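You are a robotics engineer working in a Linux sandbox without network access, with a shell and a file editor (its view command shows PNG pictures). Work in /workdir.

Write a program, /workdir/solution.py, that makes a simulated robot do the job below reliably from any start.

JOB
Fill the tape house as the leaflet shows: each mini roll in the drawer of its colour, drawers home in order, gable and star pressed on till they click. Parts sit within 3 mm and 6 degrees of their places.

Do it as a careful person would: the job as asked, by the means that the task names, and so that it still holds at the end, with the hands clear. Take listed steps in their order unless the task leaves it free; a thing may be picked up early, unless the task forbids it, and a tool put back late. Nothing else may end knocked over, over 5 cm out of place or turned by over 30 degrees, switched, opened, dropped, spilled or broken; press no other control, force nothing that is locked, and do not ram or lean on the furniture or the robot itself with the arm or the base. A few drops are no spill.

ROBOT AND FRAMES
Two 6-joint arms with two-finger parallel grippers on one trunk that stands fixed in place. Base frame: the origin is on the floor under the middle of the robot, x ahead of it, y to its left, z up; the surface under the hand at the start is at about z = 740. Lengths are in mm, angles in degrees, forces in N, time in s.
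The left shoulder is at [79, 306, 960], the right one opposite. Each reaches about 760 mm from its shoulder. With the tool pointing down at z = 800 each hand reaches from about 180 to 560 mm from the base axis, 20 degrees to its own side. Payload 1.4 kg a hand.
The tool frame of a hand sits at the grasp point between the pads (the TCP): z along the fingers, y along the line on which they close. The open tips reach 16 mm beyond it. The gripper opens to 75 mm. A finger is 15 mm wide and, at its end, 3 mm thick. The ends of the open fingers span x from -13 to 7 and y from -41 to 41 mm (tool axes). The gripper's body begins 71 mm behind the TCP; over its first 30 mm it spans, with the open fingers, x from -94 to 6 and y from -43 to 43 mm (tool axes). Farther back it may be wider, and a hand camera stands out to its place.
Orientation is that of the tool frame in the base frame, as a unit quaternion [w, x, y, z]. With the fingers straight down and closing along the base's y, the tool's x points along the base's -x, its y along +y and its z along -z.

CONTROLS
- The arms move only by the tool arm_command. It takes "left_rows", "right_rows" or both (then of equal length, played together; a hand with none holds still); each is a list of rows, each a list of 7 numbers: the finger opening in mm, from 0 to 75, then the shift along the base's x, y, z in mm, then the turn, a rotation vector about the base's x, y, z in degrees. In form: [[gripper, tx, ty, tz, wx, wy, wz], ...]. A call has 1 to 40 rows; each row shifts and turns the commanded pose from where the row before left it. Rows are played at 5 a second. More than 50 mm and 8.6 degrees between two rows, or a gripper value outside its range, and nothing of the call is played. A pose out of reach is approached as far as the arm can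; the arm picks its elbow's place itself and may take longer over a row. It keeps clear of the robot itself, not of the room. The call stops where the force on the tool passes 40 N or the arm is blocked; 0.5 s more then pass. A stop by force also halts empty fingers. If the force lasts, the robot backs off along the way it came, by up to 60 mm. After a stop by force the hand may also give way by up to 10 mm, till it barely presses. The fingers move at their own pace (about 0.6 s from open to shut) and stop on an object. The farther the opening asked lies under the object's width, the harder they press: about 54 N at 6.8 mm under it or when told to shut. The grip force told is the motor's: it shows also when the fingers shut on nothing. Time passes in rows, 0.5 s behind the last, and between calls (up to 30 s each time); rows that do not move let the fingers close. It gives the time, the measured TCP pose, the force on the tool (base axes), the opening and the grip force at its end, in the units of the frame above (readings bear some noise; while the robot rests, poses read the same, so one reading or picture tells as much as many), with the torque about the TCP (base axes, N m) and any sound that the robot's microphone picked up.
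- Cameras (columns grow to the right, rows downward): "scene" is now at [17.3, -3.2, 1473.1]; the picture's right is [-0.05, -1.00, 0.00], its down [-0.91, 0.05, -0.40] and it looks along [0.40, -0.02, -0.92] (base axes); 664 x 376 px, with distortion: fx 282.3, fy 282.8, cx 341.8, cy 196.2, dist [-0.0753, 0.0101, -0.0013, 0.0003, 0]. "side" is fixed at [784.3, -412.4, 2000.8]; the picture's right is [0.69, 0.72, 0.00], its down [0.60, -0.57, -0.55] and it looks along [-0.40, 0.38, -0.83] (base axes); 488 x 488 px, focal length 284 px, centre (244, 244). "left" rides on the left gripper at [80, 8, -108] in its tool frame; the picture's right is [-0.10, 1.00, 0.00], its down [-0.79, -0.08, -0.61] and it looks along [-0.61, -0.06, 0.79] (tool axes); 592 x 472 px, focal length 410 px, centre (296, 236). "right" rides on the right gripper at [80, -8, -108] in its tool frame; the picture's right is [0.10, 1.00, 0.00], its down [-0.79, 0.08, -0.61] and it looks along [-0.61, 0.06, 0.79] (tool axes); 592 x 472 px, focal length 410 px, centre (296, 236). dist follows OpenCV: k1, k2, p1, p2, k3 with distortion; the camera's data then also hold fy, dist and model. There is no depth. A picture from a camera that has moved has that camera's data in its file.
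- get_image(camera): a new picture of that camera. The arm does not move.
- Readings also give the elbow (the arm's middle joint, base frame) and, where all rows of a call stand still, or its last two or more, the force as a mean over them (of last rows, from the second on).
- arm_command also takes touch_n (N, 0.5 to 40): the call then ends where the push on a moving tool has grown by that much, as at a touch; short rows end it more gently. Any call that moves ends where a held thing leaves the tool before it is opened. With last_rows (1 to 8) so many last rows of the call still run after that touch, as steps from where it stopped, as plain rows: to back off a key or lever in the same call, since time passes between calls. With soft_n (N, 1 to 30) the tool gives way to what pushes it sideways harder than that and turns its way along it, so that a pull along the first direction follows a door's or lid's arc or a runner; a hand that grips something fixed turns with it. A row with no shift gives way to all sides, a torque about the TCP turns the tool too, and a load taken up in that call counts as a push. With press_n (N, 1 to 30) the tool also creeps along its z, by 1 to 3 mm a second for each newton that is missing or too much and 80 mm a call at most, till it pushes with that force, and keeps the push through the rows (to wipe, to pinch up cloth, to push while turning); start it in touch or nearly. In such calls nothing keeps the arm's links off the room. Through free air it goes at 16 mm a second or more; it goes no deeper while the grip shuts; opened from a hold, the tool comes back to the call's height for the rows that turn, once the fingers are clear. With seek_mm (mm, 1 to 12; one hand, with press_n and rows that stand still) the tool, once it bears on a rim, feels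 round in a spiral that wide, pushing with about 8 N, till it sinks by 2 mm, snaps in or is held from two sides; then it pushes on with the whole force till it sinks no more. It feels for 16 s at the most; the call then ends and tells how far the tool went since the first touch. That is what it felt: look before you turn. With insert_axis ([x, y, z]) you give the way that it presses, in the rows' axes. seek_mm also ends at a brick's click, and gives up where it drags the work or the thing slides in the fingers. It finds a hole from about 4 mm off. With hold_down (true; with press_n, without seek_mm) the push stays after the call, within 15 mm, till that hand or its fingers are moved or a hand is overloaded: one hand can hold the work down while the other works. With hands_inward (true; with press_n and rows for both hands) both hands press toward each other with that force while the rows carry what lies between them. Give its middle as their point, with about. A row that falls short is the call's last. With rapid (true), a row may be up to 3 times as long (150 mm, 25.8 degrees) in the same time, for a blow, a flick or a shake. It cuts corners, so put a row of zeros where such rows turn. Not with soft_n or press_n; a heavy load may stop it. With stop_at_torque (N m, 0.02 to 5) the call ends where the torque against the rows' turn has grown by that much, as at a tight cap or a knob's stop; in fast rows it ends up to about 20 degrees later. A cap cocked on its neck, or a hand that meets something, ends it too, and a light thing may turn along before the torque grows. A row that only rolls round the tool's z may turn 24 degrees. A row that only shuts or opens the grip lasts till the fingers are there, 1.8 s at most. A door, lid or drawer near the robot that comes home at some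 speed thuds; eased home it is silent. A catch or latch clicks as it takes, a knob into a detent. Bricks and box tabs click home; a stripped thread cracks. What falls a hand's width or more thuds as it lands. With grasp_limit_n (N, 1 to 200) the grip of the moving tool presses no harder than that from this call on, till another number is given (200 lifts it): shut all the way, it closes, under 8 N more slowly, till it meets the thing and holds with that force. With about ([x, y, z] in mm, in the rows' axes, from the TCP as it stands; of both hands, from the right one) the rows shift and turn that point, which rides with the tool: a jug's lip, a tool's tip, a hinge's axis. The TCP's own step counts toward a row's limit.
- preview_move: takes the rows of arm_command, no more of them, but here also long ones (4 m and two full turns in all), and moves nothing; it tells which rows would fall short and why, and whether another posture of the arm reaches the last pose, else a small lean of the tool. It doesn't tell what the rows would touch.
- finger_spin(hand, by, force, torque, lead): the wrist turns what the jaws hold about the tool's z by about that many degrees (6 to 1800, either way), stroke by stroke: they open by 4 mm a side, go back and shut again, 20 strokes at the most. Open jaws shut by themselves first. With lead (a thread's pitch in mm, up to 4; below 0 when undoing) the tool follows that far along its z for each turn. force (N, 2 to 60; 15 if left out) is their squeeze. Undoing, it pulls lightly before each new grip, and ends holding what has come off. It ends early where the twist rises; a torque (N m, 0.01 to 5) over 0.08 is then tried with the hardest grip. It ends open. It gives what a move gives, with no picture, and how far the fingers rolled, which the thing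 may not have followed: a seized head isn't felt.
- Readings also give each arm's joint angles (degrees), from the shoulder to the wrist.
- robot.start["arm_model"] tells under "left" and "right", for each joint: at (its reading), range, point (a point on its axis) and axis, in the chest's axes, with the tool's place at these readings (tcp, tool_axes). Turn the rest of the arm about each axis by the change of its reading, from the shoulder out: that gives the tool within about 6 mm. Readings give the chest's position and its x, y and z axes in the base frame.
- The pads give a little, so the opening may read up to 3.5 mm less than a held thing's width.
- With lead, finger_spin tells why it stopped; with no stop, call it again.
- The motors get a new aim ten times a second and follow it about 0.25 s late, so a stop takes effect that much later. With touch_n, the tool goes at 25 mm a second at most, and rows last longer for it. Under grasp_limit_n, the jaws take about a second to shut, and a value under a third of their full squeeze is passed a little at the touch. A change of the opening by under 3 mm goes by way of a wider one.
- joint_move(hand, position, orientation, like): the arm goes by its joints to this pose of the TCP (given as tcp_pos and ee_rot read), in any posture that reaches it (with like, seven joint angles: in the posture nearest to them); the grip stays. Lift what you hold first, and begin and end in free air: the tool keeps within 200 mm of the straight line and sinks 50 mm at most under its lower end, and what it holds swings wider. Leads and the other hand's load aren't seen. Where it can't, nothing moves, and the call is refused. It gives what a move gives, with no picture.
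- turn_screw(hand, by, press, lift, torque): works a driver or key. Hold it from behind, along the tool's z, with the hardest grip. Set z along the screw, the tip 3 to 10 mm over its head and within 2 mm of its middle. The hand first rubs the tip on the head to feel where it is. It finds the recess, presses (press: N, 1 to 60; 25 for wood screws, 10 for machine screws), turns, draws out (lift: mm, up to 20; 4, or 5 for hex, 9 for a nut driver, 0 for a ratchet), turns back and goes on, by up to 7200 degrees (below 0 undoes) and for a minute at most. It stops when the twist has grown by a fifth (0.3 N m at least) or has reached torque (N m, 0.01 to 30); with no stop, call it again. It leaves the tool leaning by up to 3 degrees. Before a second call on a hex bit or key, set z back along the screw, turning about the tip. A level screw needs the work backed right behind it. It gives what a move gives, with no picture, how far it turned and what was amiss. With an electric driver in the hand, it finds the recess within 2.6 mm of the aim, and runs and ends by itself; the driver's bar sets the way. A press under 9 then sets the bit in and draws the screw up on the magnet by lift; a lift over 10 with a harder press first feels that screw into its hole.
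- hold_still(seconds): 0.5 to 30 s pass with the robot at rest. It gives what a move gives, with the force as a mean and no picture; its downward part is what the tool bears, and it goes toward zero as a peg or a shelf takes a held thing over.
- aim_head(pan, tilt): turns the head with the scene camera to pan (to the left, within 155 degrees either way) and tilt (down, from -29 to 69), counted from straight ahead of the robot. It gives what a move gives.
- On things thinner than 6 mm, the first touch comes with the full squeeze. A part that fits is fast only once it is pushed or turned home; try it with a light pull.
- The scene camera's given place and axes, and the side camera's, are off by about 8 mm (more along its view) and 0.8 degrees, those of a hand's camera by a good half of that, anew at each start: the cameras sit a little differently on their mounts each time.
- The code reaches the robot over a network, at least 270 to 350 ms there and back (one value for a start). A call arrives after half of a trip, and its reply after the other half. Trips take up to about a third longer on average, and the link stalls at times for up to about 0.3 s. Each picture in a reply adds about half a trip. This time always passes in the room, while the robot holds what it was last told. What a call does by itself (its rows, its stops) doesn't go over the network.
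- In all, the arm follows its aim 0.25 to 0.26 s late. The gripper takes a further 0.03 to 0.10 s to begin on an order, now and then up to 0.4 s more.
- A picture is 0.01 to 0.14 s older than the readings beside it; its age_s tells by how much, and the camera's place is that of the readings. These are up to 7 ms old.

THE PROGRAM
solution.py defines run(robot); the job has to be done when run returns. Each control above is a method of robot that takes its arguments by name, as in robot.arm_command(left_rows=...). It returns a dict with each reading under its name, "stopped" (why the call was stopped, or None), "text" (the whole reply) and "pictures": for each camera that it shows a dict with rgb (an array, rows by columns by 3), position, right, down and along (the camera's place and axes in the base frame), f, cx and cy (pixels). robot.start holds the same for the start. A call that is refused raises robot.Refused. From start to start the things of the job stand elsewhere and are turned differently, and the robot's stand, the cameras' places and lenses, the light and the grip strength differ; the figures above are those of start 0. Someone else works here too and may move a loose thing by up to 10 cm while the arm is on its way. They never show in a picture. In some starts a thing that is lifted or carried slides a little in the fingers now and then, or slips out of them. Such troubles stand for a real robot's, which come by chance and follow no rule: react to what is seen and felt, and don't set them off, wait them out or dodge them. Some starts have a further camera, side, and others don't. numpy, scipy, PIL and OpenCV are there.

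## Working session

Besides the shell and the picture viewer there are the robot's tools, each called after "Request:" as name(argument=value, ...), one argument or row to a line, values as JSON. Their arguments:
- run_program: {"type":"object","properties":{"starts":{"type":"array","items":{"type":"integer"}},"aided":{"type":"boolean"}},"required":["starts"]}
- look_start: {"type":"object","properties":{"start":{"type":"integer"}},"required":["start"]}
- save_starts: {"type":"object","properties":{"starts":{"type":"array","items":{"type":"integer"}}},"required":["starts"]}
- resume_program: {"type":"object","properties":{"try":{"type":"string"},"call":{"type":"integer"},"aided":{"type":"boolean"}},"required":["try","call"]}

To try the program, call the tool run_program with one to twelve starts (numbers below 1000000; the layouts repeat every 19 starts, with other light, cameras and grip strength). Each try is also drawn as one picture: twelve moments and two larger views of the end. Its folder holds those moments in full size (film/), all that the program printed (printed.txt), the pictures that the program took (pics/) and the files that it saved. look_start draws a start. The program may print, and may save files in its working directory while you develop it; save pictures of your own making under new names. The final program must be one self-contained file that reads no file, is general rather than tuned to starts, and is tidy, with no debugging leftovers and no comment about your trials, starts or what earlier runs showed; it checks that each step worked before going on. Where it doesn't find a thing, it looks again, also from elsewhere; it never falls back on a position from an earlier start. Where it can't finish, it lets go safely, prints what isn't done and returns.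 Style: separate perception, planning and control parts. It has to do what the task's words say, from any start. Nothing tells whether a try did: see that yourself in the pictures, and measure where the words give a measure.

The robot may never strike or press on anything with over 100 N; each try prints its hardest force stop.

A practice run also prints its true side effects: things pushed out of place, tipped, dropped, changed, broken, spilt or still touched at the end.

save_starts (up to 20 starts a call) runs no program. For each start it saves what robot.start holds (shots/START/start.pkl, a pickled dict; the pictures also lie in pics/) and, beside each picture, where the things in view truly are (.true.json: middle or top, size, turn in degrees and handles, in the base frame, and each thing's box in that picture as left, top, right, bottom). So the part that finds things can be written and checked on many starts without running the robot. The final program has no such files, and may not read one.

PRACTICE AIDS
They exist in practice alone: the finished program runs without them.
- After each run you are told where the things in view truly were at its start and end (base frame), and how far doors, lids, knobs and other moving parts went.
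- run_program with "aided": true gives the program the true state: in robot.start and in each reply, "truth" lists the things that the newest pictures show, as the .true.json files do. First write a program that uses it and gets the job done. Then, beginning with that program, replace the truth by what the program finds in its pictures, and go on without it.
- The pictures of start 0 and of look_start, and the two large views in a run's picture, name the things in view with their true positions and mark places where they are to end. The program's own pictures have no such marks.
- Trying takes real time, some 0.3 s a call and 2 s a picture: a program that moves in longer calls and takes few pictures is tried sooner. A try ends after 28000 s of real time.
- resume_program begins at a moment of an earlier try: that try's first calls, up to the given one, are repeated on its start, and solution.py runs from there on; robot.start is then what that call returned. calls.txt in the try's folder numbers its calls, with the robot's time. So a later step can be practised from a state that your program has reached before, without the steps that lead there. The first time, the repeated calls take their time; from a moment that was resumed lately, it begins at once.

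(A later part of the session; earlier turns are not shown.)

```bash
cd /workdir/dev; cat src/30_kinematics.py src/40_vision.py
```

```text
# =============================================================================
# Kinematics: the arm as drawn, and as it truly stands
# =============================================================================

JOINT_LOW = np.array([-148.0, -88.0, 17.0, -88.0, 2.0, -118.0])
JOINT_HIGH = np.array([173.0, 118.0, 175.0, 88.0, 178.0, 118.0])
UPPER_ARM, FOREARM, WRIST_LINK = 264.0, np.array([-60.0, 245.0]), 74.0
FLANGE_TO_TOOL = shift(44.0, 0.0, 166.3)
LINK_MASSES = ((1.47, (0, 0, 130)), (0.98, (-50, 0, 125)), (0.47, (-35, 0, 55)), (0.4, (0, 0, 10)),
               (0.55, (0, 0, 75)))
FINGERS_DOWN = turn("y", 180.0)


def pointing(yaw, tilt, roll=0.0):
    """The tool pointing down, tilted toward the direction yaw and rolled about its own z."""
    return turn("z", yaw) @ turn("y", np.negative(tilt)) @ turn("z", roll) @ FINGERS_DOWN


class Chain:
    """One arm's links. Side is +1 for the left arm and -1 for the right, its mirror image."""

    def __init__(self, side, chest):
        self.side = side
        self.shoulder = np.add(chest, (60.0, 300.0 * side, 0.0))
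        mirror = np.diag([1.0, side, 1.0, 1.0])
        self.mount = mirror @ from_step([79.7, 7.8, -107.9, -28.44, -31.38, 91.77]) @ np.diag([side, 1.0, 1.0, 1.0])

    def frames(self, joints):
        """The frames of the six joints and of the tool."""
        q = np.moveaxis(joints, -1, 0)
        links = (pose(self.shoulder) @ turn("z", -self.side * q[0]),
                 shift(20.0) @ turn("y", q[1]),
                 shift(z=UPPER_ARM) @ turn("y", q[2]),
                 shift(FOREARM[0], 0.0, FOREARM[1]) @ turn("y", q[3]),
                 shift(z=WRIST_LINK) @ turn("x", self.side * (90 - q[4])),
                 turn("z", -self.side * q[5]),
                 FLANGE_TO_TOOL)
        return list(itertools.accumulate(links, np.matmul))

    def tool(self, joints):
        return self.frames(joints)[-1]

    def axes(self, frames):
        """The directions about which the joints' angles grow."""
        signs = (-self.side, 1, 1, 1, -self.side, -self.side)
        return [sign * frame[..., :3, k] for frame, sign, k in zip(frames, signs, (2, 1, 1, 1, 0, 2))]

    def twists(self, frames):
        """The step about the origin that a degree of each joint gives, as six columns."""
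        axes = np.array(self.axes(frames))
        return np.c_[np.radians(np.cross([frame[:3, 3] for frame in frames[:6]], axes)), axes].T

    def loads(self, joints):
        """The torque (N m) that the arm's own weight puts on each joint."""
        frames = self.frames(joints)
        axes = self.axes(frames)
        loads, moment, mass = np.zeros(np.shape(joints)), 0.0, 0.0
        for k in range(5, 0, -1):
            link_mass, centre = LINK_MASSES[k - 1]
            mass += link_mass
            moment = moment + link_mass * (frames[k] @ (*centre, 1.0))[..., :3]
            lever = moment - mass * frames[k][..., :3, 3]
            loads[..., k] = 9.81e-3 * (lever[..., 0] * axes[k][..., 1] - lever[..., 1] * axes[k][..., 0])
        return loads

    def solve(self, tool):
        """The joint angles for tool poses; not a number where the arm is too short."""
        wrist = (tool @ inverse(FLANGE_TO_TOOL))[..., :3, 3] - self.shoulder
        azimuth = np.degrees(np.arctan2(wrist[..., 1], wrist[..., 0]))
        hand = turn("z", -azimuth) @ tool @ FINGERS_DOWN
        pitch = np.arctan2(hand[..., 0, 2], hand[..., 2, 2])
        sway = np.degrees(np.arcsin(-hand[..., 1, 2].clip(-1, 1)))
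        roll = np.degrees(np.arctan2(hand[..., 1, 0], hand[..., 1, 1]))
        out = np.hypot(wrist[..., 0], wrist[..., 1]) - 20.0 + WRIST_LINK * np.sin(pitch)
        up = wrist[..., 2] + WRIST_LINK * np.cos(pitch)
        forearm = np.linalg.norm(FOREARM)
        cosine = (out ** 2 + up ** 2 - UPPER_ARM ** 2 - forearm ** 2) / (2 * UPPER_ARM * forearm)
        bend = np.arccos(np.where(np.abs(cosine) <= 1, cosine, np.nan))
        lift = np.arctan2(out, up) - np.arctan2(forearm * np.sin(bend), UPPER_ARM + forearm * np.cos(bend))
        elbow = bend - np.arctan2(*FOREARM)
        return np.stack([-self.side * azimuth, np.degrees(lift), np.degrees(elbow),
                         np.degrees(pitch - lift - elbow) + 180, 90 + self.side * sway, self.side * roll], axis=-1)

    def sharpen(self, joints, position):
        """Coarsely read joint angles, corrected by the finer reading of the tool's position."""
        frames = self.frames(joints)
        rates = (step_map(pose(-frames[-1][:3, 3])) @ self.twists(frames))[:3]
        miss = position - frames[-1][:3, 3]
        return joints + rates.T @ np.linalg.solve(rates @ rates.T + 2.0 * np.eye(3), miss)


def slack(joints):
    """How many degrees are left to the nearest joint limit."""
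    return np.nan_to_num(np.minimum(joints - JOINT_LOW, JOINT_HIGH - joints).min(axis=-1), nan=-90.0)


class ArmModel:
    """Where a hand truly is, given its motors' readings and the faults estimated so far."""

    OFFSETS, FLEX, BASE, MOUNT, WANDER = (slice(k, k + 6) for k in range(0, 30, 6))
    EXPECTED = np.r_[np.zeros(6), 0, 0.05, 0.2, 0.35, 0.8, 0, 0, 0, 0, 0, -0.8, 0, np.zeros(12)]
    WANDER_SPREAD = np.array([0.5, 0.5, 0.5, 0.08, 0.08, 0.08])
    SPREAD = np.r_[1.5, 1.5, 2, 3, 2, 2.5, 0.01, 0.05, 0.15, 0.4, 0.6, 0.01, 10, 10, 10, 0.4, 0.8, 0.1,
                   2.5, 2.5, 5, 0.5, 0.5, 0.5, WANDER_SPREAD]
    BACKLASH = np.array([0.14, 0.04, 0.02, 0.02, 0.06, 0.05])

    def __init__(self, name, chest, estimate):
        self.name = name
        self.chain = Chain(1 if name == "left" else -1, chest)
        self.estimate = estimate
        self.slot = estimate.add(self.EXPECTED, self.SPREAD)
        self.joints = None
        self.heading = np.zeros(6)
        self.travelled = 0.0
        self.opening = MAX_OPENING

    def read(self, joints, opening):
        if self.joints is not None:
            self.heading = (self.heading + (joints - self.joints) / self.BACKLASH).clip(-1, 1)
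            self.travelled += np.linalg.norm(joints - self.joints)
        self.joints, self.opening = joints, max(0.0, opening)

    @property
    def faults(self):
        return self.estimate.mean[self.slot]

    @property
    def base(self):
        return pose(self.chain.shoulder) @ from_step(self.faults[self.BASE]) @ pose(-self.chain.shoulder)

    def bending(self, joints):
        return self.faults[self.OFFSETS] + self.faults[self.FLEX] * self.chain.loads(joints)

    def frames(self, joints, heading=0.0):
        base = self.base
        frames = [base @ f for f in self.chain.frames(joints + self.bending(joints) - self.BACKLASH * heading)]
        frames[-1] = frames[-1] @ from_step(self.faults[self.WANDER])
        return frames

    def solve(self, tool):
        """The readings at which the tool truly has these poses, backlash aside."""
        true = self.chain.solve(inverse(self.base) @ tool @ inverse(from_step(self.faults[self.WANDER])))
        return true - self.bending(true - self.bending(true))

    @property
    def pose(self):
        return self.frames(self.joints, self.heading)[-1]

    @property
    def mount(self):
        return self.chain.mount @ from_step(self.faults[self.MOUNT])

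    @property
    def camera(self):
        return self.pose @ self.mount

    def camera_rates(self):
        """The camera's step about the origin for a unit of each fault."""
        frames = self.frames(self.joints, self.heading)
        twists = self.chain.twists(frames)
        return np.hstack([twists, twists * self.chain.loads(self.joints), step_map(pose(self.chain.shoulder)),
                          step_map(frames[-1] @ self.mount), step_map(frames[-1])])

    def forget_wander(self):
        """What the model leaves unexplained fades as the arm moves on."""
        kept = 0.9 * math.exp(-self.travelled / 40)
        self.estimate.fade(self.slot[self.WANDER], kept, self.WANDER_SPREAD * math.sqrt(1 - kept ** 2))
        self.travelled = 0.0
# =============================================================================
# Perception: edges in a hand camera's picture, matched with the shapes
# =============================================================================

def edge_grain(slope_x, slope_y):
    """How clearly edges run in which direction, as vectors at twice their normals' angle."""
    xx, yy, xy = (np.einsum("ijk,ijk->ij", a, b)
                  for a, b in ((slope_x, slope_x), (slope_y, slope_y), (slope_x, slope_y)))
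    strength = xx + yy + CLEAR_EDGE ** 2
    return np.dstack([(xx - yy) / strength, 2 * xy / strength])


def blurred(image, width):
    return cv2.GaussianBlur(image, (0, 0), width)


def doubled(normals):
    return np.c_[normals[:, 0] ** 2 - normals[:, 1] ** 2, 2 * normals[:, 0] * normals[:, 1]]


def slopes(image):
    return cv2.Scharr(image, -1, 1, 0, scale=1 / 32), cv2.Scharr(image, -1, 0, 1, scale=1 / 32)


CLEAR_EDGE = 0.03
TONE_MIX = np.array([[0.4, 0.45, 0.15], [1.0, -1.0, 0.0], [-0.5, -0.5, 1.0]], np.float32)


class Picture:
    """A hand camera's picture. Poses given to it are in the camera's frame."""

    def __init__(self, data):
        self.rgb = np.ascontiguousarray(data["rgb"])
        self.focal = data["f"]
        self.centre = np.array([data["cx"], data["cy"]]) - 0.5
        self.size = np.array(self.rgb.shape[1::-1])
        self.tone = cv2.transform(cv2.log(blurred(self.rgb.astype(np.float32), 0.7) + 20), TONE_MIX)
        self.slopes = slopes(self.tone)

    def grains(self):
        """The edge grain, blurred much and little."""
        grain = edge_grain(*self.slopes)
        return blurred(grain, 2.0), blurred(grain, 0.6)

    def pixels(self, points):
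        return points[..., :2] / np.maximum(points[..., 2:], 1.0) * self.focal + self.centre

    def at(self, image, pixels):
        return cv2.remap(image, pixels[None].astype(np.float32), None, cv2.INTER_LINEAR)[0]

    def sees(self, points, screens):
        """Which points lie in the picture, behind none of the screens (shapes with poses)."""
        pixels = self.pixels(points)
        seen = (points[:, 2] > 20) & (pixels > 3).all(axis=1) & (pixels < self.size - 4).all(axis=1)
        for shape, place in screens:
            centre = carry(place, shape.solids.centre)
            share = (points @ centre / (points ** 2).sum(axis=1)).clip(0, 1)
            near = seen & (np.linalg.norm(points * share[:, None] - centre, axis=1) < shape.solids.radius)
            if near.any():
                back = inverse(place)
                seen[near] = ~shape.solids.hides(carry(back, points[near]), back[:3, 3])
        return seen

    def lines(self, points, directions):
        """For edge points: their pixels, their normals, and how much of their length shows."""
        pixels = self.pixels(points)
        along = self.pixels(points + 0.1 * directions) - pixels
        length = np.linalg.norm(along, axis=1) + 1e-9
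        return pixels, np.c_[-along[:, 1], along[:, 0]] / length[:, None], 10 * length * points[:, 2] / self.focal

    def edge_offsets(self, pixels, normals, reach):
        """The way along each normal to the likeliest edge, and that edge's clarity from 0 to 1."""
        steps = np.linspace(-reach - 1, reach + 1, 4 * math.ceil(reach) + 5)
        spots = (pixels[:, None] + steps[:, None] * normals[:, None]).astype(np.float32)
        slope_x, slope_y = (cv2.remap(s, spots, None, cv2.INTER_CUBIC) for s in self.slopes)
        nx, ny = normals.T[:, :, None, None].astype(np.float32)
        across = np.sqrt(((slope_x * nx + slope_y * ny) ** 2).sum(axis=2))
        along = np.sqrt(((slope_y * nx - slope_x * ny) ** 2).sum(axis=2))[:, 1:-1]
        middle = across[:, 1:-1]
        peak = (middle >= across[:, :-2]) & (middle > across[:, 2:]) & (middle > 1.5 * along)
        clarity = peak * middle ** 2 / (middle ** 2 + (0.7 * CLEAR_EDGE) ** 2)
        rows = np.arange(len(pixels))
        best = (clarity * np.exp(-0.5 * (steps[1:-1] / (0.6 * reach)) ** 2)).argmax(axis=1)
        before, top, after = (across[rows, best + k] for k in range(3))
        refinement = ((after - before) / np.maximum(2 * top - before - after, 1e-9)).clip(-1, 1)
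        return steps[best + 1] + refinement * (steps[1] - steps[0]) / 2, clarity[rows, best]

    def silhouettes(self, screens, grow):
        mask = np.zeros(self.rgb.shape[:2], np.uint8)
        for shape, place in screens:
            for corners in shape.bulk.corners:
                points = carry(place, corners)
                if (points[:, 2] > 5).all():
                    cv2.fillConvexPoly(mask, cv2.convexHull(self.pixels(points).astype(np.int32)), 1)
        return cv2.dilate(mask, np.ones((2 * grow + 1,) * 2, np.uint8))


class Sighting:
    """A shape fitted to a picture's edges, starting from a guess with a 6 x 6 spread."""

    def __init__(self, picture, shape, guess, spread, screens):
        self.picture, self.shape, self.screens = picture, shape, screens
        self.guess = self.pose = guess
        self.spread = spread + 1e-6 * np.eye(6)
        self.information, self.pull = np.zeros((6, 6)), np.zeros(6)
        self.weights = np.zeros(0)
        self.support = self.evidence = 0.0
        self.shown = self.find_shown()
        if len(self.shown) >= 16:
            self.search()
            self.refine()

    @property
    def share(self):
        return len(self.shown) / len(self.shape.points)

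    def project(self, chosen):
        points = carry(self.pose, self.shape.points[chosen])
        return points, *self.picture.lines(points, self.shape.directions[chosen] @ self.pose[:3, :3].T)

    def find_shown(self):
        points, _, _, length = self.project(slice(None))
        return np.flatnonzero(self.picture.sees(points, [*self.screens, (self.shape, self.pose)]) & (length > 0.25))

    def rates(self, chosen, points, normals):
        """Pixels along each normal for a unit step of the shape in its own frame."""
        slope = np.c_[normals, -(normals * points[:, :2]).sum(axis=1) / points[:, 2]]
        slope = slope * self.picture.focal / points[:, 2:] @ self.pose[:3, :3]
        return np.c_[slope, np.radians(np.cross(self.shape.points[chosen], slope))]

    def search(self):
        """Tries poses all over the spread, where that is wider than an edge's reach."""
        chosen = self.shown[::max(1, len(self.shown) // 90)]
        points, pixels, normals, _ = self.project(chosen)
        root = np.linalg.cholesky(self.spread)
        moves = np.stack([self.rates(chosen, points, np.tile(axis, (len(chosen), 1))) @ root for axis in np.eye(2)], 1)
        width = np.sqrt((moves ** 2).sum(axis=(1, 2)).mean())
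        if width < 1.2:
            return
        dice = np.random.default_rng(0)
        tries = np.vstack([np.zeros(6), 1.3 * dice.normal(size=(int(min(4000, 150 + 40 * width ** 2)), 6))])
        moves, pixels, wanted = (np.float32(a) for a in (moves.reshape(-1, 6).T, pixels, doubled(normals).ravel()))
        coarse, fine = self.picture.grains
        for grain, scatter in ((coarse, 0.5), (coarse, 0.3), (fine, 0.2), (fine, 0.1), (fine, 0.0)):
            spots = pixels + (np.float32(tries) @ moves).reshape(len(tries), -1, 2)
            fits = cv2.remap(grain, spots, None, cv2.INTER_LINEAR).reshape(len(tries), -1) @ wanted / len(chosen)
            best = tries[np.argsort(0.002 * (tries ** 2).sum(axis=1) - fits)[:12]]
            tries = np.vstack([best, np.repeat(best, 20, axis=0) + scatter * dice.normal(size=(240, 6))])
        self.pose = self.pose @ from_step(root @ best[0])

    def refine(self):
        stiffness = np.linalg.inv(self.spread)
        coarseness = max(1.0, 0.4 * self.picture.focal / self.pose[2, 3])
        for reach in (3.5, 3.0, 2.5, 2.0, 2.0):
            if reach in (3.5, 2.5):
                self.shown = self.find_shown()
                if len(self.shown) < 16:
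                    self.support = self.evidence = 0.0
                    return
            points, pixels, normals, _ = self.project(self.shown)
            offsets, clarity = self.picture.edge_offsets(pixels, normals, reach * coarseness)
            self.weights = clarity / (1 + (offsets / (0.5 * reach * coarseness)) ** 2) ** 2
            rates = self.rates(self.shown, points, normals) / coarseness
            self.information = rates.T @ (rates * self.weights[:, None])
            self.pull = rates.T @ (self.weights * offsets / coarseness)
            strayed = to_step(inverse(self.guess) @ self.pose)
            step = np.linalg.solve(self.information + stiffness, self.pull - stiffness @ strayed)
            self.pose = self.pose @ from_step(step)
            self.pull -= self.information @ step
        self.support, self.evidence = self.weights.mean(), self.weights.sum()

    def colour(self):
        """The middling colour of the shape's painted spots, if enough of them show."""
        points = carry(self.pose, self.shape.paint)
        points = points[self.picture.sees(points, [*self.screens, (self.shape, self.pose)])]
        if len(points) < 5:
            return None
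        return np.median(np.log(self.picture.at(self.picture.rgb, self.picture.pixels(points)) + 8.0), axis=0)


class Finder:
    """Finds where a shape may stand, by the level outline that it has at one height."""

    def __init__(self, shape, level, symmetry, cell, yaw_step):
        self.shape, self.level, self.symmetry, self.cell = shape, level, symmetry, cell
        self.yaws = np.arange(0.0, symmetry, yaw_step) if symmetry else np.zeros(1)
        flat = (np.abs(shape.points[:, 2] - level) < 0.5) & (np.abs(shape.directions[:, 2]) < 0.1)
        self.middle = shift(*(shape.points[flat].min(axis=0) + shape.points[flat].max(axis=0))[:2] / 2)
        self.points, self.directions = carry(inverse(self.middle), shape.points[flat]), shape.directions[flat]
        self.reach = math.ceil(np.linalg.norm(self.points[:, :2], axis=1).max() / cell)

    def plan_view(self, picture, camera, hidden):
        """The edge grain as seen from above at the outline's height, and that view's corner."""
        corner = camera[:2, 3] + 0.35 * SIGHT * camera[:2, 2] / np.linalg.norm(camera[:2, 2]) - 0.7 * SIGHT
        size = (round(1.4 * SIGHT / self.cell),) * 2
        plane = inverse(camera)[:3] @ [[self.cell, 0, corner[0]], [0, self.cell, corner[1]],
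                                       [0, 0, TABLE + self.level], [0, 0, 1]]
        lens = np.array([[picture.focal, 0, picture.centre[0]], [0, picture.focal, picture.centre[1]], [0, 0, 1]])
        tone = blurred(picture.tone, 0.35 * self.cell)
        tone, clear = (cv2.warpPerspective(image, lens @ plane, size, flags=cv2.INTER_LINEAR | cv2.WARP_INVERSE_MAP)
                       for image in (tone, 1 - hidden))
        columns, rows = np.arange(size[0]), np.arange(size[1])[:, None]
        depth = plane[2, 0] * columns + plane[2, 1] * rows + plane[2, 2]
        clear = cv2.erode(clear, np.ones((5, 5), np.uint8)) * ((depth > 60) & (depth < SIGHT))
        return blurred(edge_grain(*(slope * clear[..., None] for slope in slopes(tone))), 0.9), corner

    def candidates(self, picture, camera, hidden, most):
        """Likely poses on the table, the best first."""
        grain, corner = self.plan_view(picture, camera, hidden)
        grain = cv2.copyMakeBorder(grain, *[self.reach] * 4, cv2.BORDER_CONSTANT).transpose(2, 0, 1).copy()
        height, width = np.subtract(grain.shape[1:], 2 * self.reach)
        scores = []
        for yaw in self.yaws:
            spin = turn("z", yaw)
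            cells = np.rint(carry(spin, self.points)[:, :2] / self.cell).astype(int) + self.reach
            stencil = np.zeros((2, 2 * self.reach + 1, 2 * self.reach + 1), np.float32)
            np.add.at(stencil.transpose(2, 1, 0), tuple(cells.T), -doubled(carry(spin, self.directions)) / len(cells))
            scores.append(sum(cv2.matchTemplate(g, s, cv2.TM_CCORR) for g, s in zip(grain, stencil)))
        best = np.max(scores, axis=0)
        rows, columns = np.nonzero((best == cv2.dilate(best, np.ones((9, 9)))) & (best > 0.14))
        found = []
        self.last = []
        for k in np.argsort(-best[rows, columns]):
            spot = corner + self.cell * np.array([columns[k], rows[k]])
            if (spot > TABLE_AREA[0]).all() and (spot < TABLE_AREA[1]).all():
                yaw = self.yaws[np.argmax([score[rows[k], columns[k]] for score in scores])]
                found.append(upright(*spot, TABLE, yaw) @ inverse(self.middle))
                self.last.append(best[rows[k], columns[k]])
        return found[:most]

    def twins(self, place):
        """The poses that share an outline with this one."""
        turns = np.arange(0.0, 360.0, self.symmetry or 360)
        return place @ self.middle @ turn("z", turns) @ inverse(self.middle)


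SIGHT = 600.0
FINDERS = {ROLL: Finder(ROLL, 15.0, 0, 2.0, 0), DRAWER: Finder(DRAWER, 26.0, 90, 2.0, 10.0),
           HOUSE: Finder(HOUSE, 94.0, 180, 4.0, 4.0), FULL_HOLDER: Finder(FULL_HOLDER, 16.0, 180, 4.0, 4.0),
           FULL_BLOCK: Finder(FULL_BLOCK, 18.0, 180, 2.5, 10.0), LEAFLET: Finder(LEAFLET, 0.0, 180, 6.0, 3.0)}
```

```bash
cd /workdir/dev; cat lib.py x_base.py mkx.sh e4.py
```

```text
import pickle,sys,time,glob,os
os.environ['OPENBLAS_NUM_THREADS']='1'
for f in sorted(glob.glob('/workdir/dev/src/*.py')): exec(compile(open(f).read(),f,'exec'))
np.set_printoptions(precision=1,suppress=True,linewidth=200)
def quat(q): return Rotation.from_quat(list(q[1:])+[q[0]]).as_matrix()
KIND={'little drawer':DRAWER,'mini roll':ROLL,'plywood house':HOUSE,'gable':GABLE,'star':STAR}
NAME={DRAWER:'drawer',ROLL:'roll',HOUSE:'house',GABLE:'gable',STAR:'star',HOLDER:'holder',BLOCK:'block',FULL_HOLDER:'fholder',FULL_BLOCK:'fblock',LEAFLET:'leaflet'}
def tpose(t):
    T=upright(t['centre'][0],t['centre'][1],740,t['yaw']+90.)
    return T@shift({'little drawer':6,'plywood house':-40.3}.get(t['name'],0))
def load(run):
    out=[];cams=pickle.load(open(run+'/cam.pkl','rb')) if os.path.exists(run+'/cam.pkl') else None
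    for k,d,a in pickle.load(open(run+'/log.pkl','rb')):
        if k!='look': continue
        h=a['cam'];p=Picture(d['pictures'][h]);st=a['state'];p.hand=h;p.q=np.delete(st[h+'_joint angles'],2);p.w=max(0,st[h+'_gripper_width']);p.truth=d.get('truth');p.st=st
        p.tool=pose(st[h+'_tcp_pos'],quat(st[h+'_ee_rot']));p.cam=cams[len(out)] if cams else None
        out.append(p)
    return out
def draw(pic,items,sc=2,crop=None,screens=()):
    im=cv2.resize(pic.rgb[...,::-1],None,fx=sc,fy=sc,interpolation=cv2.INTER_CUBIC)
    for sh,T in items:
        P=carry(T,sh.points);P=P[pic.sees(P,[*screens,*items])]
        for u in pic.pixels(P): cv2.circle(im,tuple(np.rint((u+.5)*sc-.5).astype(int)),1 if sc>2 else 0,(255,0,255),-1)
    if crop: im=im[int(crop[2]*sc):int(crop[3]*sc),int(crop[0]*sc):int(crop[1]*sc)]
    return im[::-1,::-1].copy()
def tile(ims,cols,name='/workdir/v/a.png'):
    H=max(i.shape[0] for i in ims);W=max(i.shape[1] for i in ims)
    ims=[cv2.copyMakeBorder(i,0,H-i.shape[0],0,W-i.shape[1],0) for i in ims]
    while len(ims)%cols: ims.append(ims[0]*0)
    cv2.imwrite(name,np.vstack([np.hstack(ims[j:j+cols]) for j in range(0,len(ims),cols)]))
import numpy as np, pickle, time, cv2
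from scipy.spatial.transform import Rotation as Ro
np.set_printoptions(precision=1,suppress=True,linewidth=200)
def rot(ax,deg): return Ro.from_rotvec(np.radians(deg)*np.eye(3)['xyz'.index(ax)]).as_matrix()
R0=np.diag([-1.,1,-1]); MI=np.diag([1.,-1,1])
def quat(q): return Ro.from_quat(list(q[1:])+[q[0]]).as_matrix()
def fk(hand,q):
    d=lambda a:np.array([np.sin(np.radians(a)),0,np.cos(np.radians(a))])
    W=np.array([20.,0,0])+264*d(q[1])+252.24*d(q[1]+q[2]-13.76)+74*d(q[1]+q[2]+q[3])
    Z=rot('z',-q[0]);R=Z@rot('y',q[1]+q[2]+q[3]-180)@rot('x',q[4]-90)@rot('z',q[5])@R0
    p=Z@W+R@[44,0,166.3]+[60,300,960]
    return (p,R) if hand=='left' else (MI@p,MI@R@MI)
def ik(hand,p,R):
    if hand=='right': p,R=MI@p,MI@R@MI
    W=p-R@[44,0,166.3]-[60,300,960]
    az=np.degrees(np.arctan2(W[1],W[0]))
    b,c,q6=Ro.from_matrix(rot('z',-az)@R@R0).as_euler('YXZ',degrees=True)
    r=np.hypot(W[0],W[1])-20+74*np.sin(np.radians(b)); z=W[2]+74*np.cos(np.radians(b))
    D=np.hypot(r,z)
    if D>516.2: return None
    e=np.degrees(np.arccos((D*D-264**2-252.24**2)/2/264/252.24))
    q2=np.degrees(np.arctan2(r,z)-np.arctan2(252.24*np.sin(np.radians(e)),264+252.24*np.cos(np.radians(e))))
    return np.array([-az,q2,e+13.76,b+180-q2-e-13.76,c+90,q6])
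def tool(yaw,tilt): return rot('z',yaw)@rot('y',-tilt)@R0
class X:
    def __init__(s,robot):
        s.r=robot;s.last=robot.start;s.log=[]
        s.cmd={h:(np.array(robot.start[h+'_tcp_pos']),quat(robot.start[h+'_ee_rot'])) for h in('left','right')}
        s.g={h:75 for h in s.cmd}
    def pose(s,h): return np.array(s.last[h+'_tcp_pos']),quat(s.last[h+'_ee_rot'])
    def rec(s,kind,rep,**k):
        d={a:b for a,b in rep.items() if a not in('arm_model',)}
        d['pictures']={c:dict(p) for c,p in rep.get('pictures',{}).items()}
        s.log.append((kind,d,k))
    def go(s,h,p,R=None,g=None,step=30,ang=6,frm='cmd',still=0,quiet=False,**kw):
        p0,Ra=s.cmd[h] if frm=='cmd' else s.pose(h)
        R=Ra if R is None else R
        if g is not None: s.g[h]=g
        dp=np.array(p,float)-p0;w=Ro.from_matrix(R@Ra.T).as_rotvec(degrees=True)
        n=int(max(1,np.ceil(np.linalg.norm(dp)/step),np.ceil(np.linalg.norm(w)/ang)))
        rows=[[s.g[h],*(dp/n),*(w/n)]]*n+[[s.g[h],0,0,0,0,0,0]]*still
        t=time.time()
        s.last=s.r.arm_command(**{h+'_rows':[[float(v) for v in r] for r in rows]},**kw)
        s.cmd[h]=(np.array(p,float),R)
        s.rec('go',s.last,h=h,p=p,R=R)
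        pm,Rm=s.pose(h)
        if not quiet: print('go',h,np.array(p,float),'err',pm-p,Ro.from_matrix(Rm@R.T).as_rotvec(degrees=True),'F',s.last[h+'_ft_force'],'w',s.last[h+'_gripper_width'],s.last['stopped'],list(s.last.get('pictures',{})),'t',s.last['t'],'%.1fs'%(time.time()-t))
        return s.last
    def look(s,c,**k):
        r=s.r.get_image(camera=c);s.rec('look',r,cam=c,state={a:b for a,b in s.last.items() if a not in('pictures','arm_model','truth')},**k);return r
    def save(s): pickle.dump(s.log,open('log.pkl','wb'))
    def both(s,T,g=None,step=45,ang=8,still=0):
        n=1;D={}
        for h,(p,R) in T.items():
            p0,Ra=s.cmd[h];dp=np.array(p,float)-p0;w=Ro.from_matrix(R@Ra.T).as_rotvec(degrees=True);D[h]=(dp,w)
            n=int(max(n,np.ceil(np.linalg.norm(dp)/step),np.ceil(np.linalg.norm(w)/ang)))
            if g is not None: s.g[h]=g
            s.cmd[h]=(np.array(p,float),R)
        s.last=s.r.arm_command(**{h+'_rows':[[float(v) for v in [s.g[h],*(dp/n),*(w/n)]]]*n+[[s.g[h],0,0,0,0,0,0]]*still for h,(dp,w) in D.items()})
        s.rec('go2',s.last,T=T)
        print([ (s.pose(h)[0]-T[h][0]) for h in T],s.last['stopped'],s.last['t'],[l for l in s.last['text'].split('\n') if 'reach' in l])
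def polar(h,az,r,z,yaw,tilt):
    a=np.radians(az);return np.array([60+r*np.cos(a),(300 if h=='left' else -300)+r*np.sin(a),z]),tool(az+yaw,tilt)
LO=np.array([-148,-88,14,-88,2,-118]);HI=np.array([173,118,175,88,178,118])
def jgo(x,h,p,R,g=None,still=0,**kw):
    q0=ik(h,*x.cmd[h]);q1=ik(h,np.array(p,float),R)
    if q1 is None or (q1<LO+2).any() or (q1>HI-2).any(): print('unreach',h,p,q1);return False
    if g is not None: x.g[h]=g
    for n in range(1,40):
        P=[fk(h,q0+(q1-q0)*k/n) for k in range(n+1)]
        rows=[[x.g[h],*(b[0]-a[0]),*Ro.from_matrix(b[1]@a[1].T).as_rotvec(degrees=True)] for a,b in zip(P,P[1:])]
        A=np.array(rows)
        if np.linalg.norm(A[:,1:4],axis=1).max()<45 and np.linalg.norm(A[:,4:],axis=1).max()<8.4: break
    rows=[[float(v) for v in r] for r in rows]+[[x.g[h],0,0,0,0,0,0]]*still
    x.last=x.r.arm_command(**{h+'_rows':rows},**kw);x.cmd[h]=(np.array(p,float),R);x.rec('go',x.last,h=h,p=p,R=R)
    if x.last['stopped'] or 'reach' in x.last['text']: print('STOP',x.last['stopped'],x.last['text'][-200:]);x.cmd[h]=x.pose(h)
    return True
def view(x,h,target,yaw,tilt,dist,g=0,up=13,side=0):
    # look at target: seen `up` degrees toward the free part of the picture
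    R=tool(yaw,tilt);a=np.radians(37.6-up);d=np.array([-np.sin(a),np.sin(np.radians(side)),np.cos(a)])
    p=np.array(target)-R@(d*dist+[80,0,-108])
    if p[2]<800: print('low',p);return False
    q=ik(h,p,R)
    if q is None or (q<LO+2).any() or (q>HI-2).any(): return False
    c=x.cmd[h]
    if jgo(x,h,p,R,g=g,still=1): x.look(h);return True
cd /workdir; (cat dev/src/00_head.py dev/old/10_geometry_v0.py dev/trk0.py dev/shp0.py; sed -n '3,$p' dev/lib0.py; sed -n '2,/^if __name__/p' dev/a3.py | head -n -1; cat dev/x_base.py dev/$1) > solution.py
def correct(x,h):
    r=x.look(h);p=Picture(r['pictures'][h]);p.truth=x.r.start['truth']
    m=np.zeros((472,592),np.uint8);tl=pose(*x.pose(h))
    for S in finger(1,x.g[h])+finger(-1,x.g[h])+[box((-60,8),(-60,60),(-61,-100))]:
        cv2.fillConvexPoly(m,cv2.convexHull(p.pixels(carry(inverse(p.told)@tl,S)).astype(np.int32)),1)
    p.free[cv2.dilate(m,np.ones((31,31)))>0]=0
    c=camfit(p,p.told)
    if c is None: print('nofit');return np.eye(4)
    print('fit',c[1],round(c[2],2),to_step(inverse(tl)@c[0]@inverse(p.told)@tl))
    return p.told@inverse(c[0])
def tgo(x,h,K,p,R,**k):
    T=K@pose(p,R);return x.go(h,T[:3,3],T[:3,:3],**k)
def run(robot):
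    x=X(robot);T=robot.start['truth'];H=[t for t in T if 'house' in t['name']][0];P=tpose(H)
    G=[t for t in T if 'gable' in t['name']]
    try:
      if not G:
        h='left';c=carry(P,(24.5,0,94));yaw=wrap(yaw_of(P)+90+40,180)-40;R=tool(yaw,0)
        jgo(x,h,c+[0,0,90],R,g=75,still=1);K=correct(x,h)
        tgo(x,h,K,c+[0,0,30],R,still=1);tgo(x,h,K,c+[0,0,-2],R,still=1);x.look(h)
        tgo(x,h,K,c+[0,0,-2],R,g=0,still=3);tgo(x,h,K,c+[0,0,50],R,still=3);x.look(h)
        R2=tool(yaw+60,0);tgo(x,h,K,c+[-70,0,50],R2,still=2);x.look(h)
        r=tgo(x,h,K,c+[-70,0,-8],R2,step=5,touch_n=6);print(r['text'])
        tgo(x,h,K,c+[-70,0,-8],R2,g=75,still=3);tgo(x,h,K,c+[-70,0,80],R2,still=3)
      else:
        h='left';g=np.array(G[0]['centre']);R=tool(0,25)
        jgo(x,h,[g[0]-40,g[1]-110,880],R,g=0,still=1);K=correct(x,h)
        tgo(x,h,K,[g[0]-10,g[1]-150,800],R,still=1);tgo(x,h,K,[g[0]-10,g[1]-150,763],R,still=1);x.look(h)
        r=tgo(x,h,K,[g[0]-10,g[1]-100,763],R,step=5,touch_n=12);print(r['text']);x.look(h)
        tgo(x,h,K,[g[0]-10,g[1]-100,763],R,still=2)
        tgo(x,h,K,[g[0]-10,g[1]-120,870],R,still=1);x.look(h)
      h='right';R=tool(20,35);p=np.array([380.,-300,900]);jgo(x,h,p,R,g=0,still=1)
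      for ax in range(3):
        for sg in(1,-1):
          for k in range(6):
            p=p+sg*np.eye(3)[ax]*[1,1,1,2,2,4][k];x.go(h,p,R,quiet=True)
    finally: x.save()
```

View /workdir/start0/pics/000_scene.png

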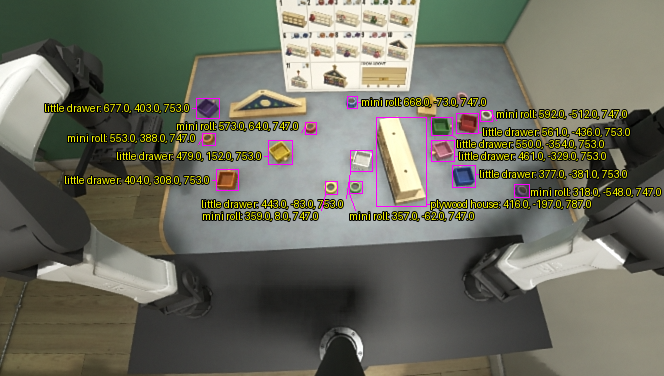

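```bash
cd /workdir/dev; cat lay.py; python3 lay.py; cat c1.py; ls ../shots/0 ../shots/0/*; ls ../runs/006_start10
```

```text
import json,glob,numpy as np,cv2,pickle
COL=['red','white','green','yellow','blue','orange','purple','pink']
BGR=[(0,0,220),(200,200,200),(0,160,0),(0,220,220),(220,80,0),(0,130,255),(160,0,130),(200,150,255)]
ims=[]
for s in range(19):
    fs=glob.glob(f'shots/{s}/pics/*.true.json');L=max((json.load(open(f))['things'] for f in fs),key=len)
    allt={(t['name'],tuple(t['centre'])):t for f in fs for t in json.load(open(f))['things']}
    im=np.full((330,690,3),255,np.uint8)
    px=lambda p:(int(345-p[1]*.5),int(330-(p[0]-200)*.5))
    for sg in(1,-1):
        for r,c in((490,(200,255,200)),(636,(255,220,200))): cv2.circle(im,px((60,300*sg)),int(r*.5),c,1)
    nd=nr=0
    for t in allt.values():
        a=np.radians(t['yaw']);R=np.array([[np.cos(a),-np.sin(a)],[np.sin(a),np.cos(a)]]);c=np.array(t['centre'][:2]);w,d=np.array(t['size'][:2])/2
        col=(0,0,0)
        if 'drawer' in t['name']: col=BGR[nd%8];nd+=1
        if 'roll' in t['name']: col=BGR[nr%8];nr+=1;cv2.circle(im,px(c),9,col,2);continue
        P=np.array([px(c+R@v) for v in([-w,-d],[w,-d],[w,d],[-w,d])]);cv2.polylines(im,[P],True,col,2)
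        cv2.line(im,px(c+R@[0,-d]),px(c+R@[0,-d-(40 if 'house' in t['name'] else 10)]),col,2)
    cv2.putText(im,str(s),(5,25),0,1,(0,0,0),2);cv2.rectangle(im,(0,0),(689,329),(0,0,0),1);ims.append(im)
ims+= [ims[0]*0]*2
cv2.imwrite('v/a.png',np.vstack([np.hstack(ims[j:j+3]) for j in range(0,21,3)]))
# finger outline calibration
exec(open('/workdir/dev/lib.py').read())
from scipy.optimize import least_squares
sets=[]
for run in sorted(glob.glob('runs/00[45]_*')):
    P=load(run)
    for h in('left','right'):
        L=[p for p in P if p.hand==h];ws={}
        for p in L: ws.setdefault(round(p.w/10),[]).append(p)
        L=[p for v in ws.values() for p in v[:2]]
        for p in L: del p.tone
        if max(p.w for p in L)>40: sets.append((Chain(1 if h=='left' else -1,(0,0,960)).mount,L))
    del P
Z=np.array([16,12,8,3,-3,-7,-11,-15,-25,-35,-45.]);T0=np.interp(-Z,[-16,11,50],[1.7,6.5,23]);B0=np.interp(-Z,[-16,-3,42],[-4.5,-17,-49])
zs=np.arange(15,-45,-1.5)
def model(g,side,w):
    t,b=g[:11],g[11:22]
    f=lambda z:np.r_[np.c_[np.full(len(z),7),side*(w/2+np.interp(-z,-Z,t)),z],np.c_[np.interp(-z,-Z,b),np.full(len(z),side*w/2),z]]
    A=f(zs);D=f(zs+.1)-A;D/=np.linalg.norm(D,axis=1,keepdims=True)
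    tip=np.c_[[7]*3,side*(w/2+np.array([.35,.5,.65])*t[0]),[16]*3]
    if w<35: A,D=A[:len(zs)],D[:len(zs)]
    return np.r_[A,tip],np.r_[D,[[0,1,0]]*3]
g=np.r_[T0,B0];M=np.zeros((len(sets),6))
for reach in(14,10,7,5,4,3,2,2):
    N=22+6*len(sets);H=np.zeros((N,N));b=np.zeros(N);rs=[]
    for k,(mount,L) in enumerate(sets):
        Ci=inverse(mount@from_step(M[k]))
        for p in L:
            for side in(1,-1):
                A,D=model(g,side,p.w);P=carry(Ci,A);u,n,_=p.lines(P,D@Ci[:3,:3].T)
                o,c=p.edge_offsets(u,n,reach)
                lum=lambda s:p.at(p.rgb,u+(o+s)[:,None]*n).mean(1)
                w=c/(1+(o/(.4*reach))**2)**2*(np.maximum(lum(3),lum(-3))>np.minimum(lum(3),lum(-3))+40)
                J=np.zeros((len(A),N));sl=np.c_[n,-(n*P[:,:2]).sum(1)/P[:,2]]*p.focal/P[:,2:]
                J[:,22+6*k:28+6*k]=-np.c_[sl,np.radians(np.cross(P,sl))]
                for j in range(22): J[:,j]=((carry(Ci,model(g+.01*np.eye(22)[j],side,p.w)[0])-P)*sl).sum(1)/.01
                H+=J.T@(J*w[:,None]);b+=J.T@(w*o);rs.append(((w*o*o).sum(),w.sum()))
    W=1/np.r_[[3]*22,np.tile([2.5,2.5,5,.5,.5,.5],len(sets))]**2;x=np.r_[g-np.r_[T0,B0],M.ravel()]
    d=np.linalg.solve(H+np.diag(W),b-W*x);g+=d[:22];M+=d[22:].reshape(-1,6);r=np.sum(rs,0);print(reach,'%.2f'%np.sqrt(r[0]/r[1]),int(r[1]))
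np.set_printoptions(precision=2);print(Z,g[:11],g[11:],M,M.mean(0),M.std(0),sep='\n')
ims=[]
for k in(0,3):
    mount,L=sets[k];p=max(L,key=lambda p:p.w);Ci=inverse(mount@from_step(M[k]));im=cv2.resize(p.rgb[...,::-1],None,fx=1.5,fy=1.5)
    for side in(1,-1):
        for u in p.pixels(carry(Ci,model(g,side,p.w)[0])): cv2.circle(im,tuple(np.rint((u+.5)*1.5-.5).astype(int)),1,(255,0,255),-1)
    for u in p.pixels(carry(Ci,PALM.points)): cv2.circle(im,tuple(np.rint((u+.5)*1.5-.5).astype(int)),3,(0,255,255),-1)
    ims.append(im[::-1,::-1])
tile(ims,2)
../shots/0/start.pkl

../shots/0:
pics
start.pkl

../shots/0/pics:
000_left.json
000_left.png
000_left.true.json
000_right.json
000_right.png
000_right.true.json
000_scene.json
000_scene.png
000_scene.true.json
000_side.json
000_side.png
000_side.true.json
calls.txt
film.png
log.pkl
printed.txt
solution.pyTraceback (most recent call last):
  File "/workdir/dev/lay.py", line 6, in <module>
    fs=glob.glob(f'shots/{s}/pics/*.true.json');L=max((json.load(open(f))['things'] for f in fs),key=len)
                                                  ~~~^^^^^^^^^^^^^^^^^^^^^^^^^^^^^^^^^^^^^^^^^^^^^^^^^^^^
ValueError: max() iterable argument is empty
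```

```bash
cd /workdir; python3 dev/lay.py && echo ok; cat shots/0/pics/000_scene.true.json | head -c 1500; python3 -c "
import pickle
s=pickle.load(open('shots/0/start.pkl','rb'));print(s['text'])"
```

```text
ok
{"time_s": 0.0, "things": [{"name": "plywood house", "centre": [416.0, -197.0, 787.0], "size": [229.0, 86.0, 94.0], "yaw": -172.0, "tilt": 0, "foot_top_z": [740.0, 834.0], "box": [376, 117, 426, 206]}, {"name": "little drawer", "centre": [561.0, -436.0, 753.0], "size": [48.0, 60.0, 26.0], "yaw": 163.0, "tilt": 0, "foot_top_z": [740.0, 766.0], "box": [456, 113, 478, 133]}, {"name": "mini roll", "centre": [573.0, 64.0, 747.0], "size": [35.0, 35.0, 15.0], "yaw": -144.0, "tilt": 0, "foot_top_z": [740.0, 755.0], "box": [305, 122, 316, 134]}, {"name": "little drawer", "centre": [443.0, -83.0, 753.0], "size": [48.0, 60.0, 26.0], "yaw": 162.0, "tilt": 0, "foot_top_z": [740.0, 766.0], "box": [350, 150, 372, 171]}, {"name": "mini roll", "centre": [592.0, -512.0, 747.0], "size": [35.0, 35.0, 15.0], "yaw": -65.0, "tilt": 0, "foot_top_z": [740.0, 755.0], "box": [480, 110, 492, 121]}, {"name": "little drawer", "centre": [550.0, -354.0, 753.0], "size": [48.0, 60.0, 26.0], "yaw": -2.0, "tilt": 0, "foot_top_z": [740.0, 766.0], "box": [431, 117, 452, 135]}, {"name": "mini roll", "centre": [357.0, -62.0, 747.0], "size": [35.0, 35.0, 15.0], "yaw": -58.0, "tilt": 0, "foot_top_z": [740.0, 755.0], "box": [349, 181, 362, 193]}, {"name": "little drawer", "centre": [479.0, 152.0, 753.0], "size": [48.0, 60.0, 26.0], "yaw": -55.0, "tilt": 0, "foot_top_z": [740.0, 766.0], "box": [268, 140, 292, 164]}, {"name": "mini roll", "centre": [359.0, 8.0, 747.0], "size": [35.0, 35.0, 15.0], "yaw": -136.0, "tilt": t: 0.0
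left_tcp_pos: [303.1, 395.6, 985.3]
left_ee_rot: [-0.002, -0.003, 1.0, 0.005]
left_ft_force: [-0.1, -0.6, 0.3]
left_wrist_torque: [0.01, 0.0, 0.03]
left_gripper_width: 75.1
left_grip_force: 0.0
left_joint angles: [-18.0, 6.7, 0.0, 96.3, 77.0, 90.7, -17.8]
left_elbow: [110.2, 315.5, 1221.5]
right_tcp_pos: [206.4, -517.3, 1029.1]
right_ee_rot: [0.002, 0.004, 1.0, -0.003]
right_ft_force: [-0.6, -0.2, -0.5]
right_wrist_torque: [0.0, 0.0, 0.01]
right_gripper_width: 75.0
right_grip_force: 0.0
right_joint angles: [-48.8, 4.2, 0.0, 89.0, 86.3, 90.1, -48.4]
right_elbow: [85.7, -328.9, 1221.4]
chest position: [0.1, 0.1, 960.1]
chest axes: [[1.0, 0.0, 0.0], [0.0, 1.0, 0.0], [0.0, 0.0, 1.0]]
head pan, tilt: [-2.9, 66.3]
```

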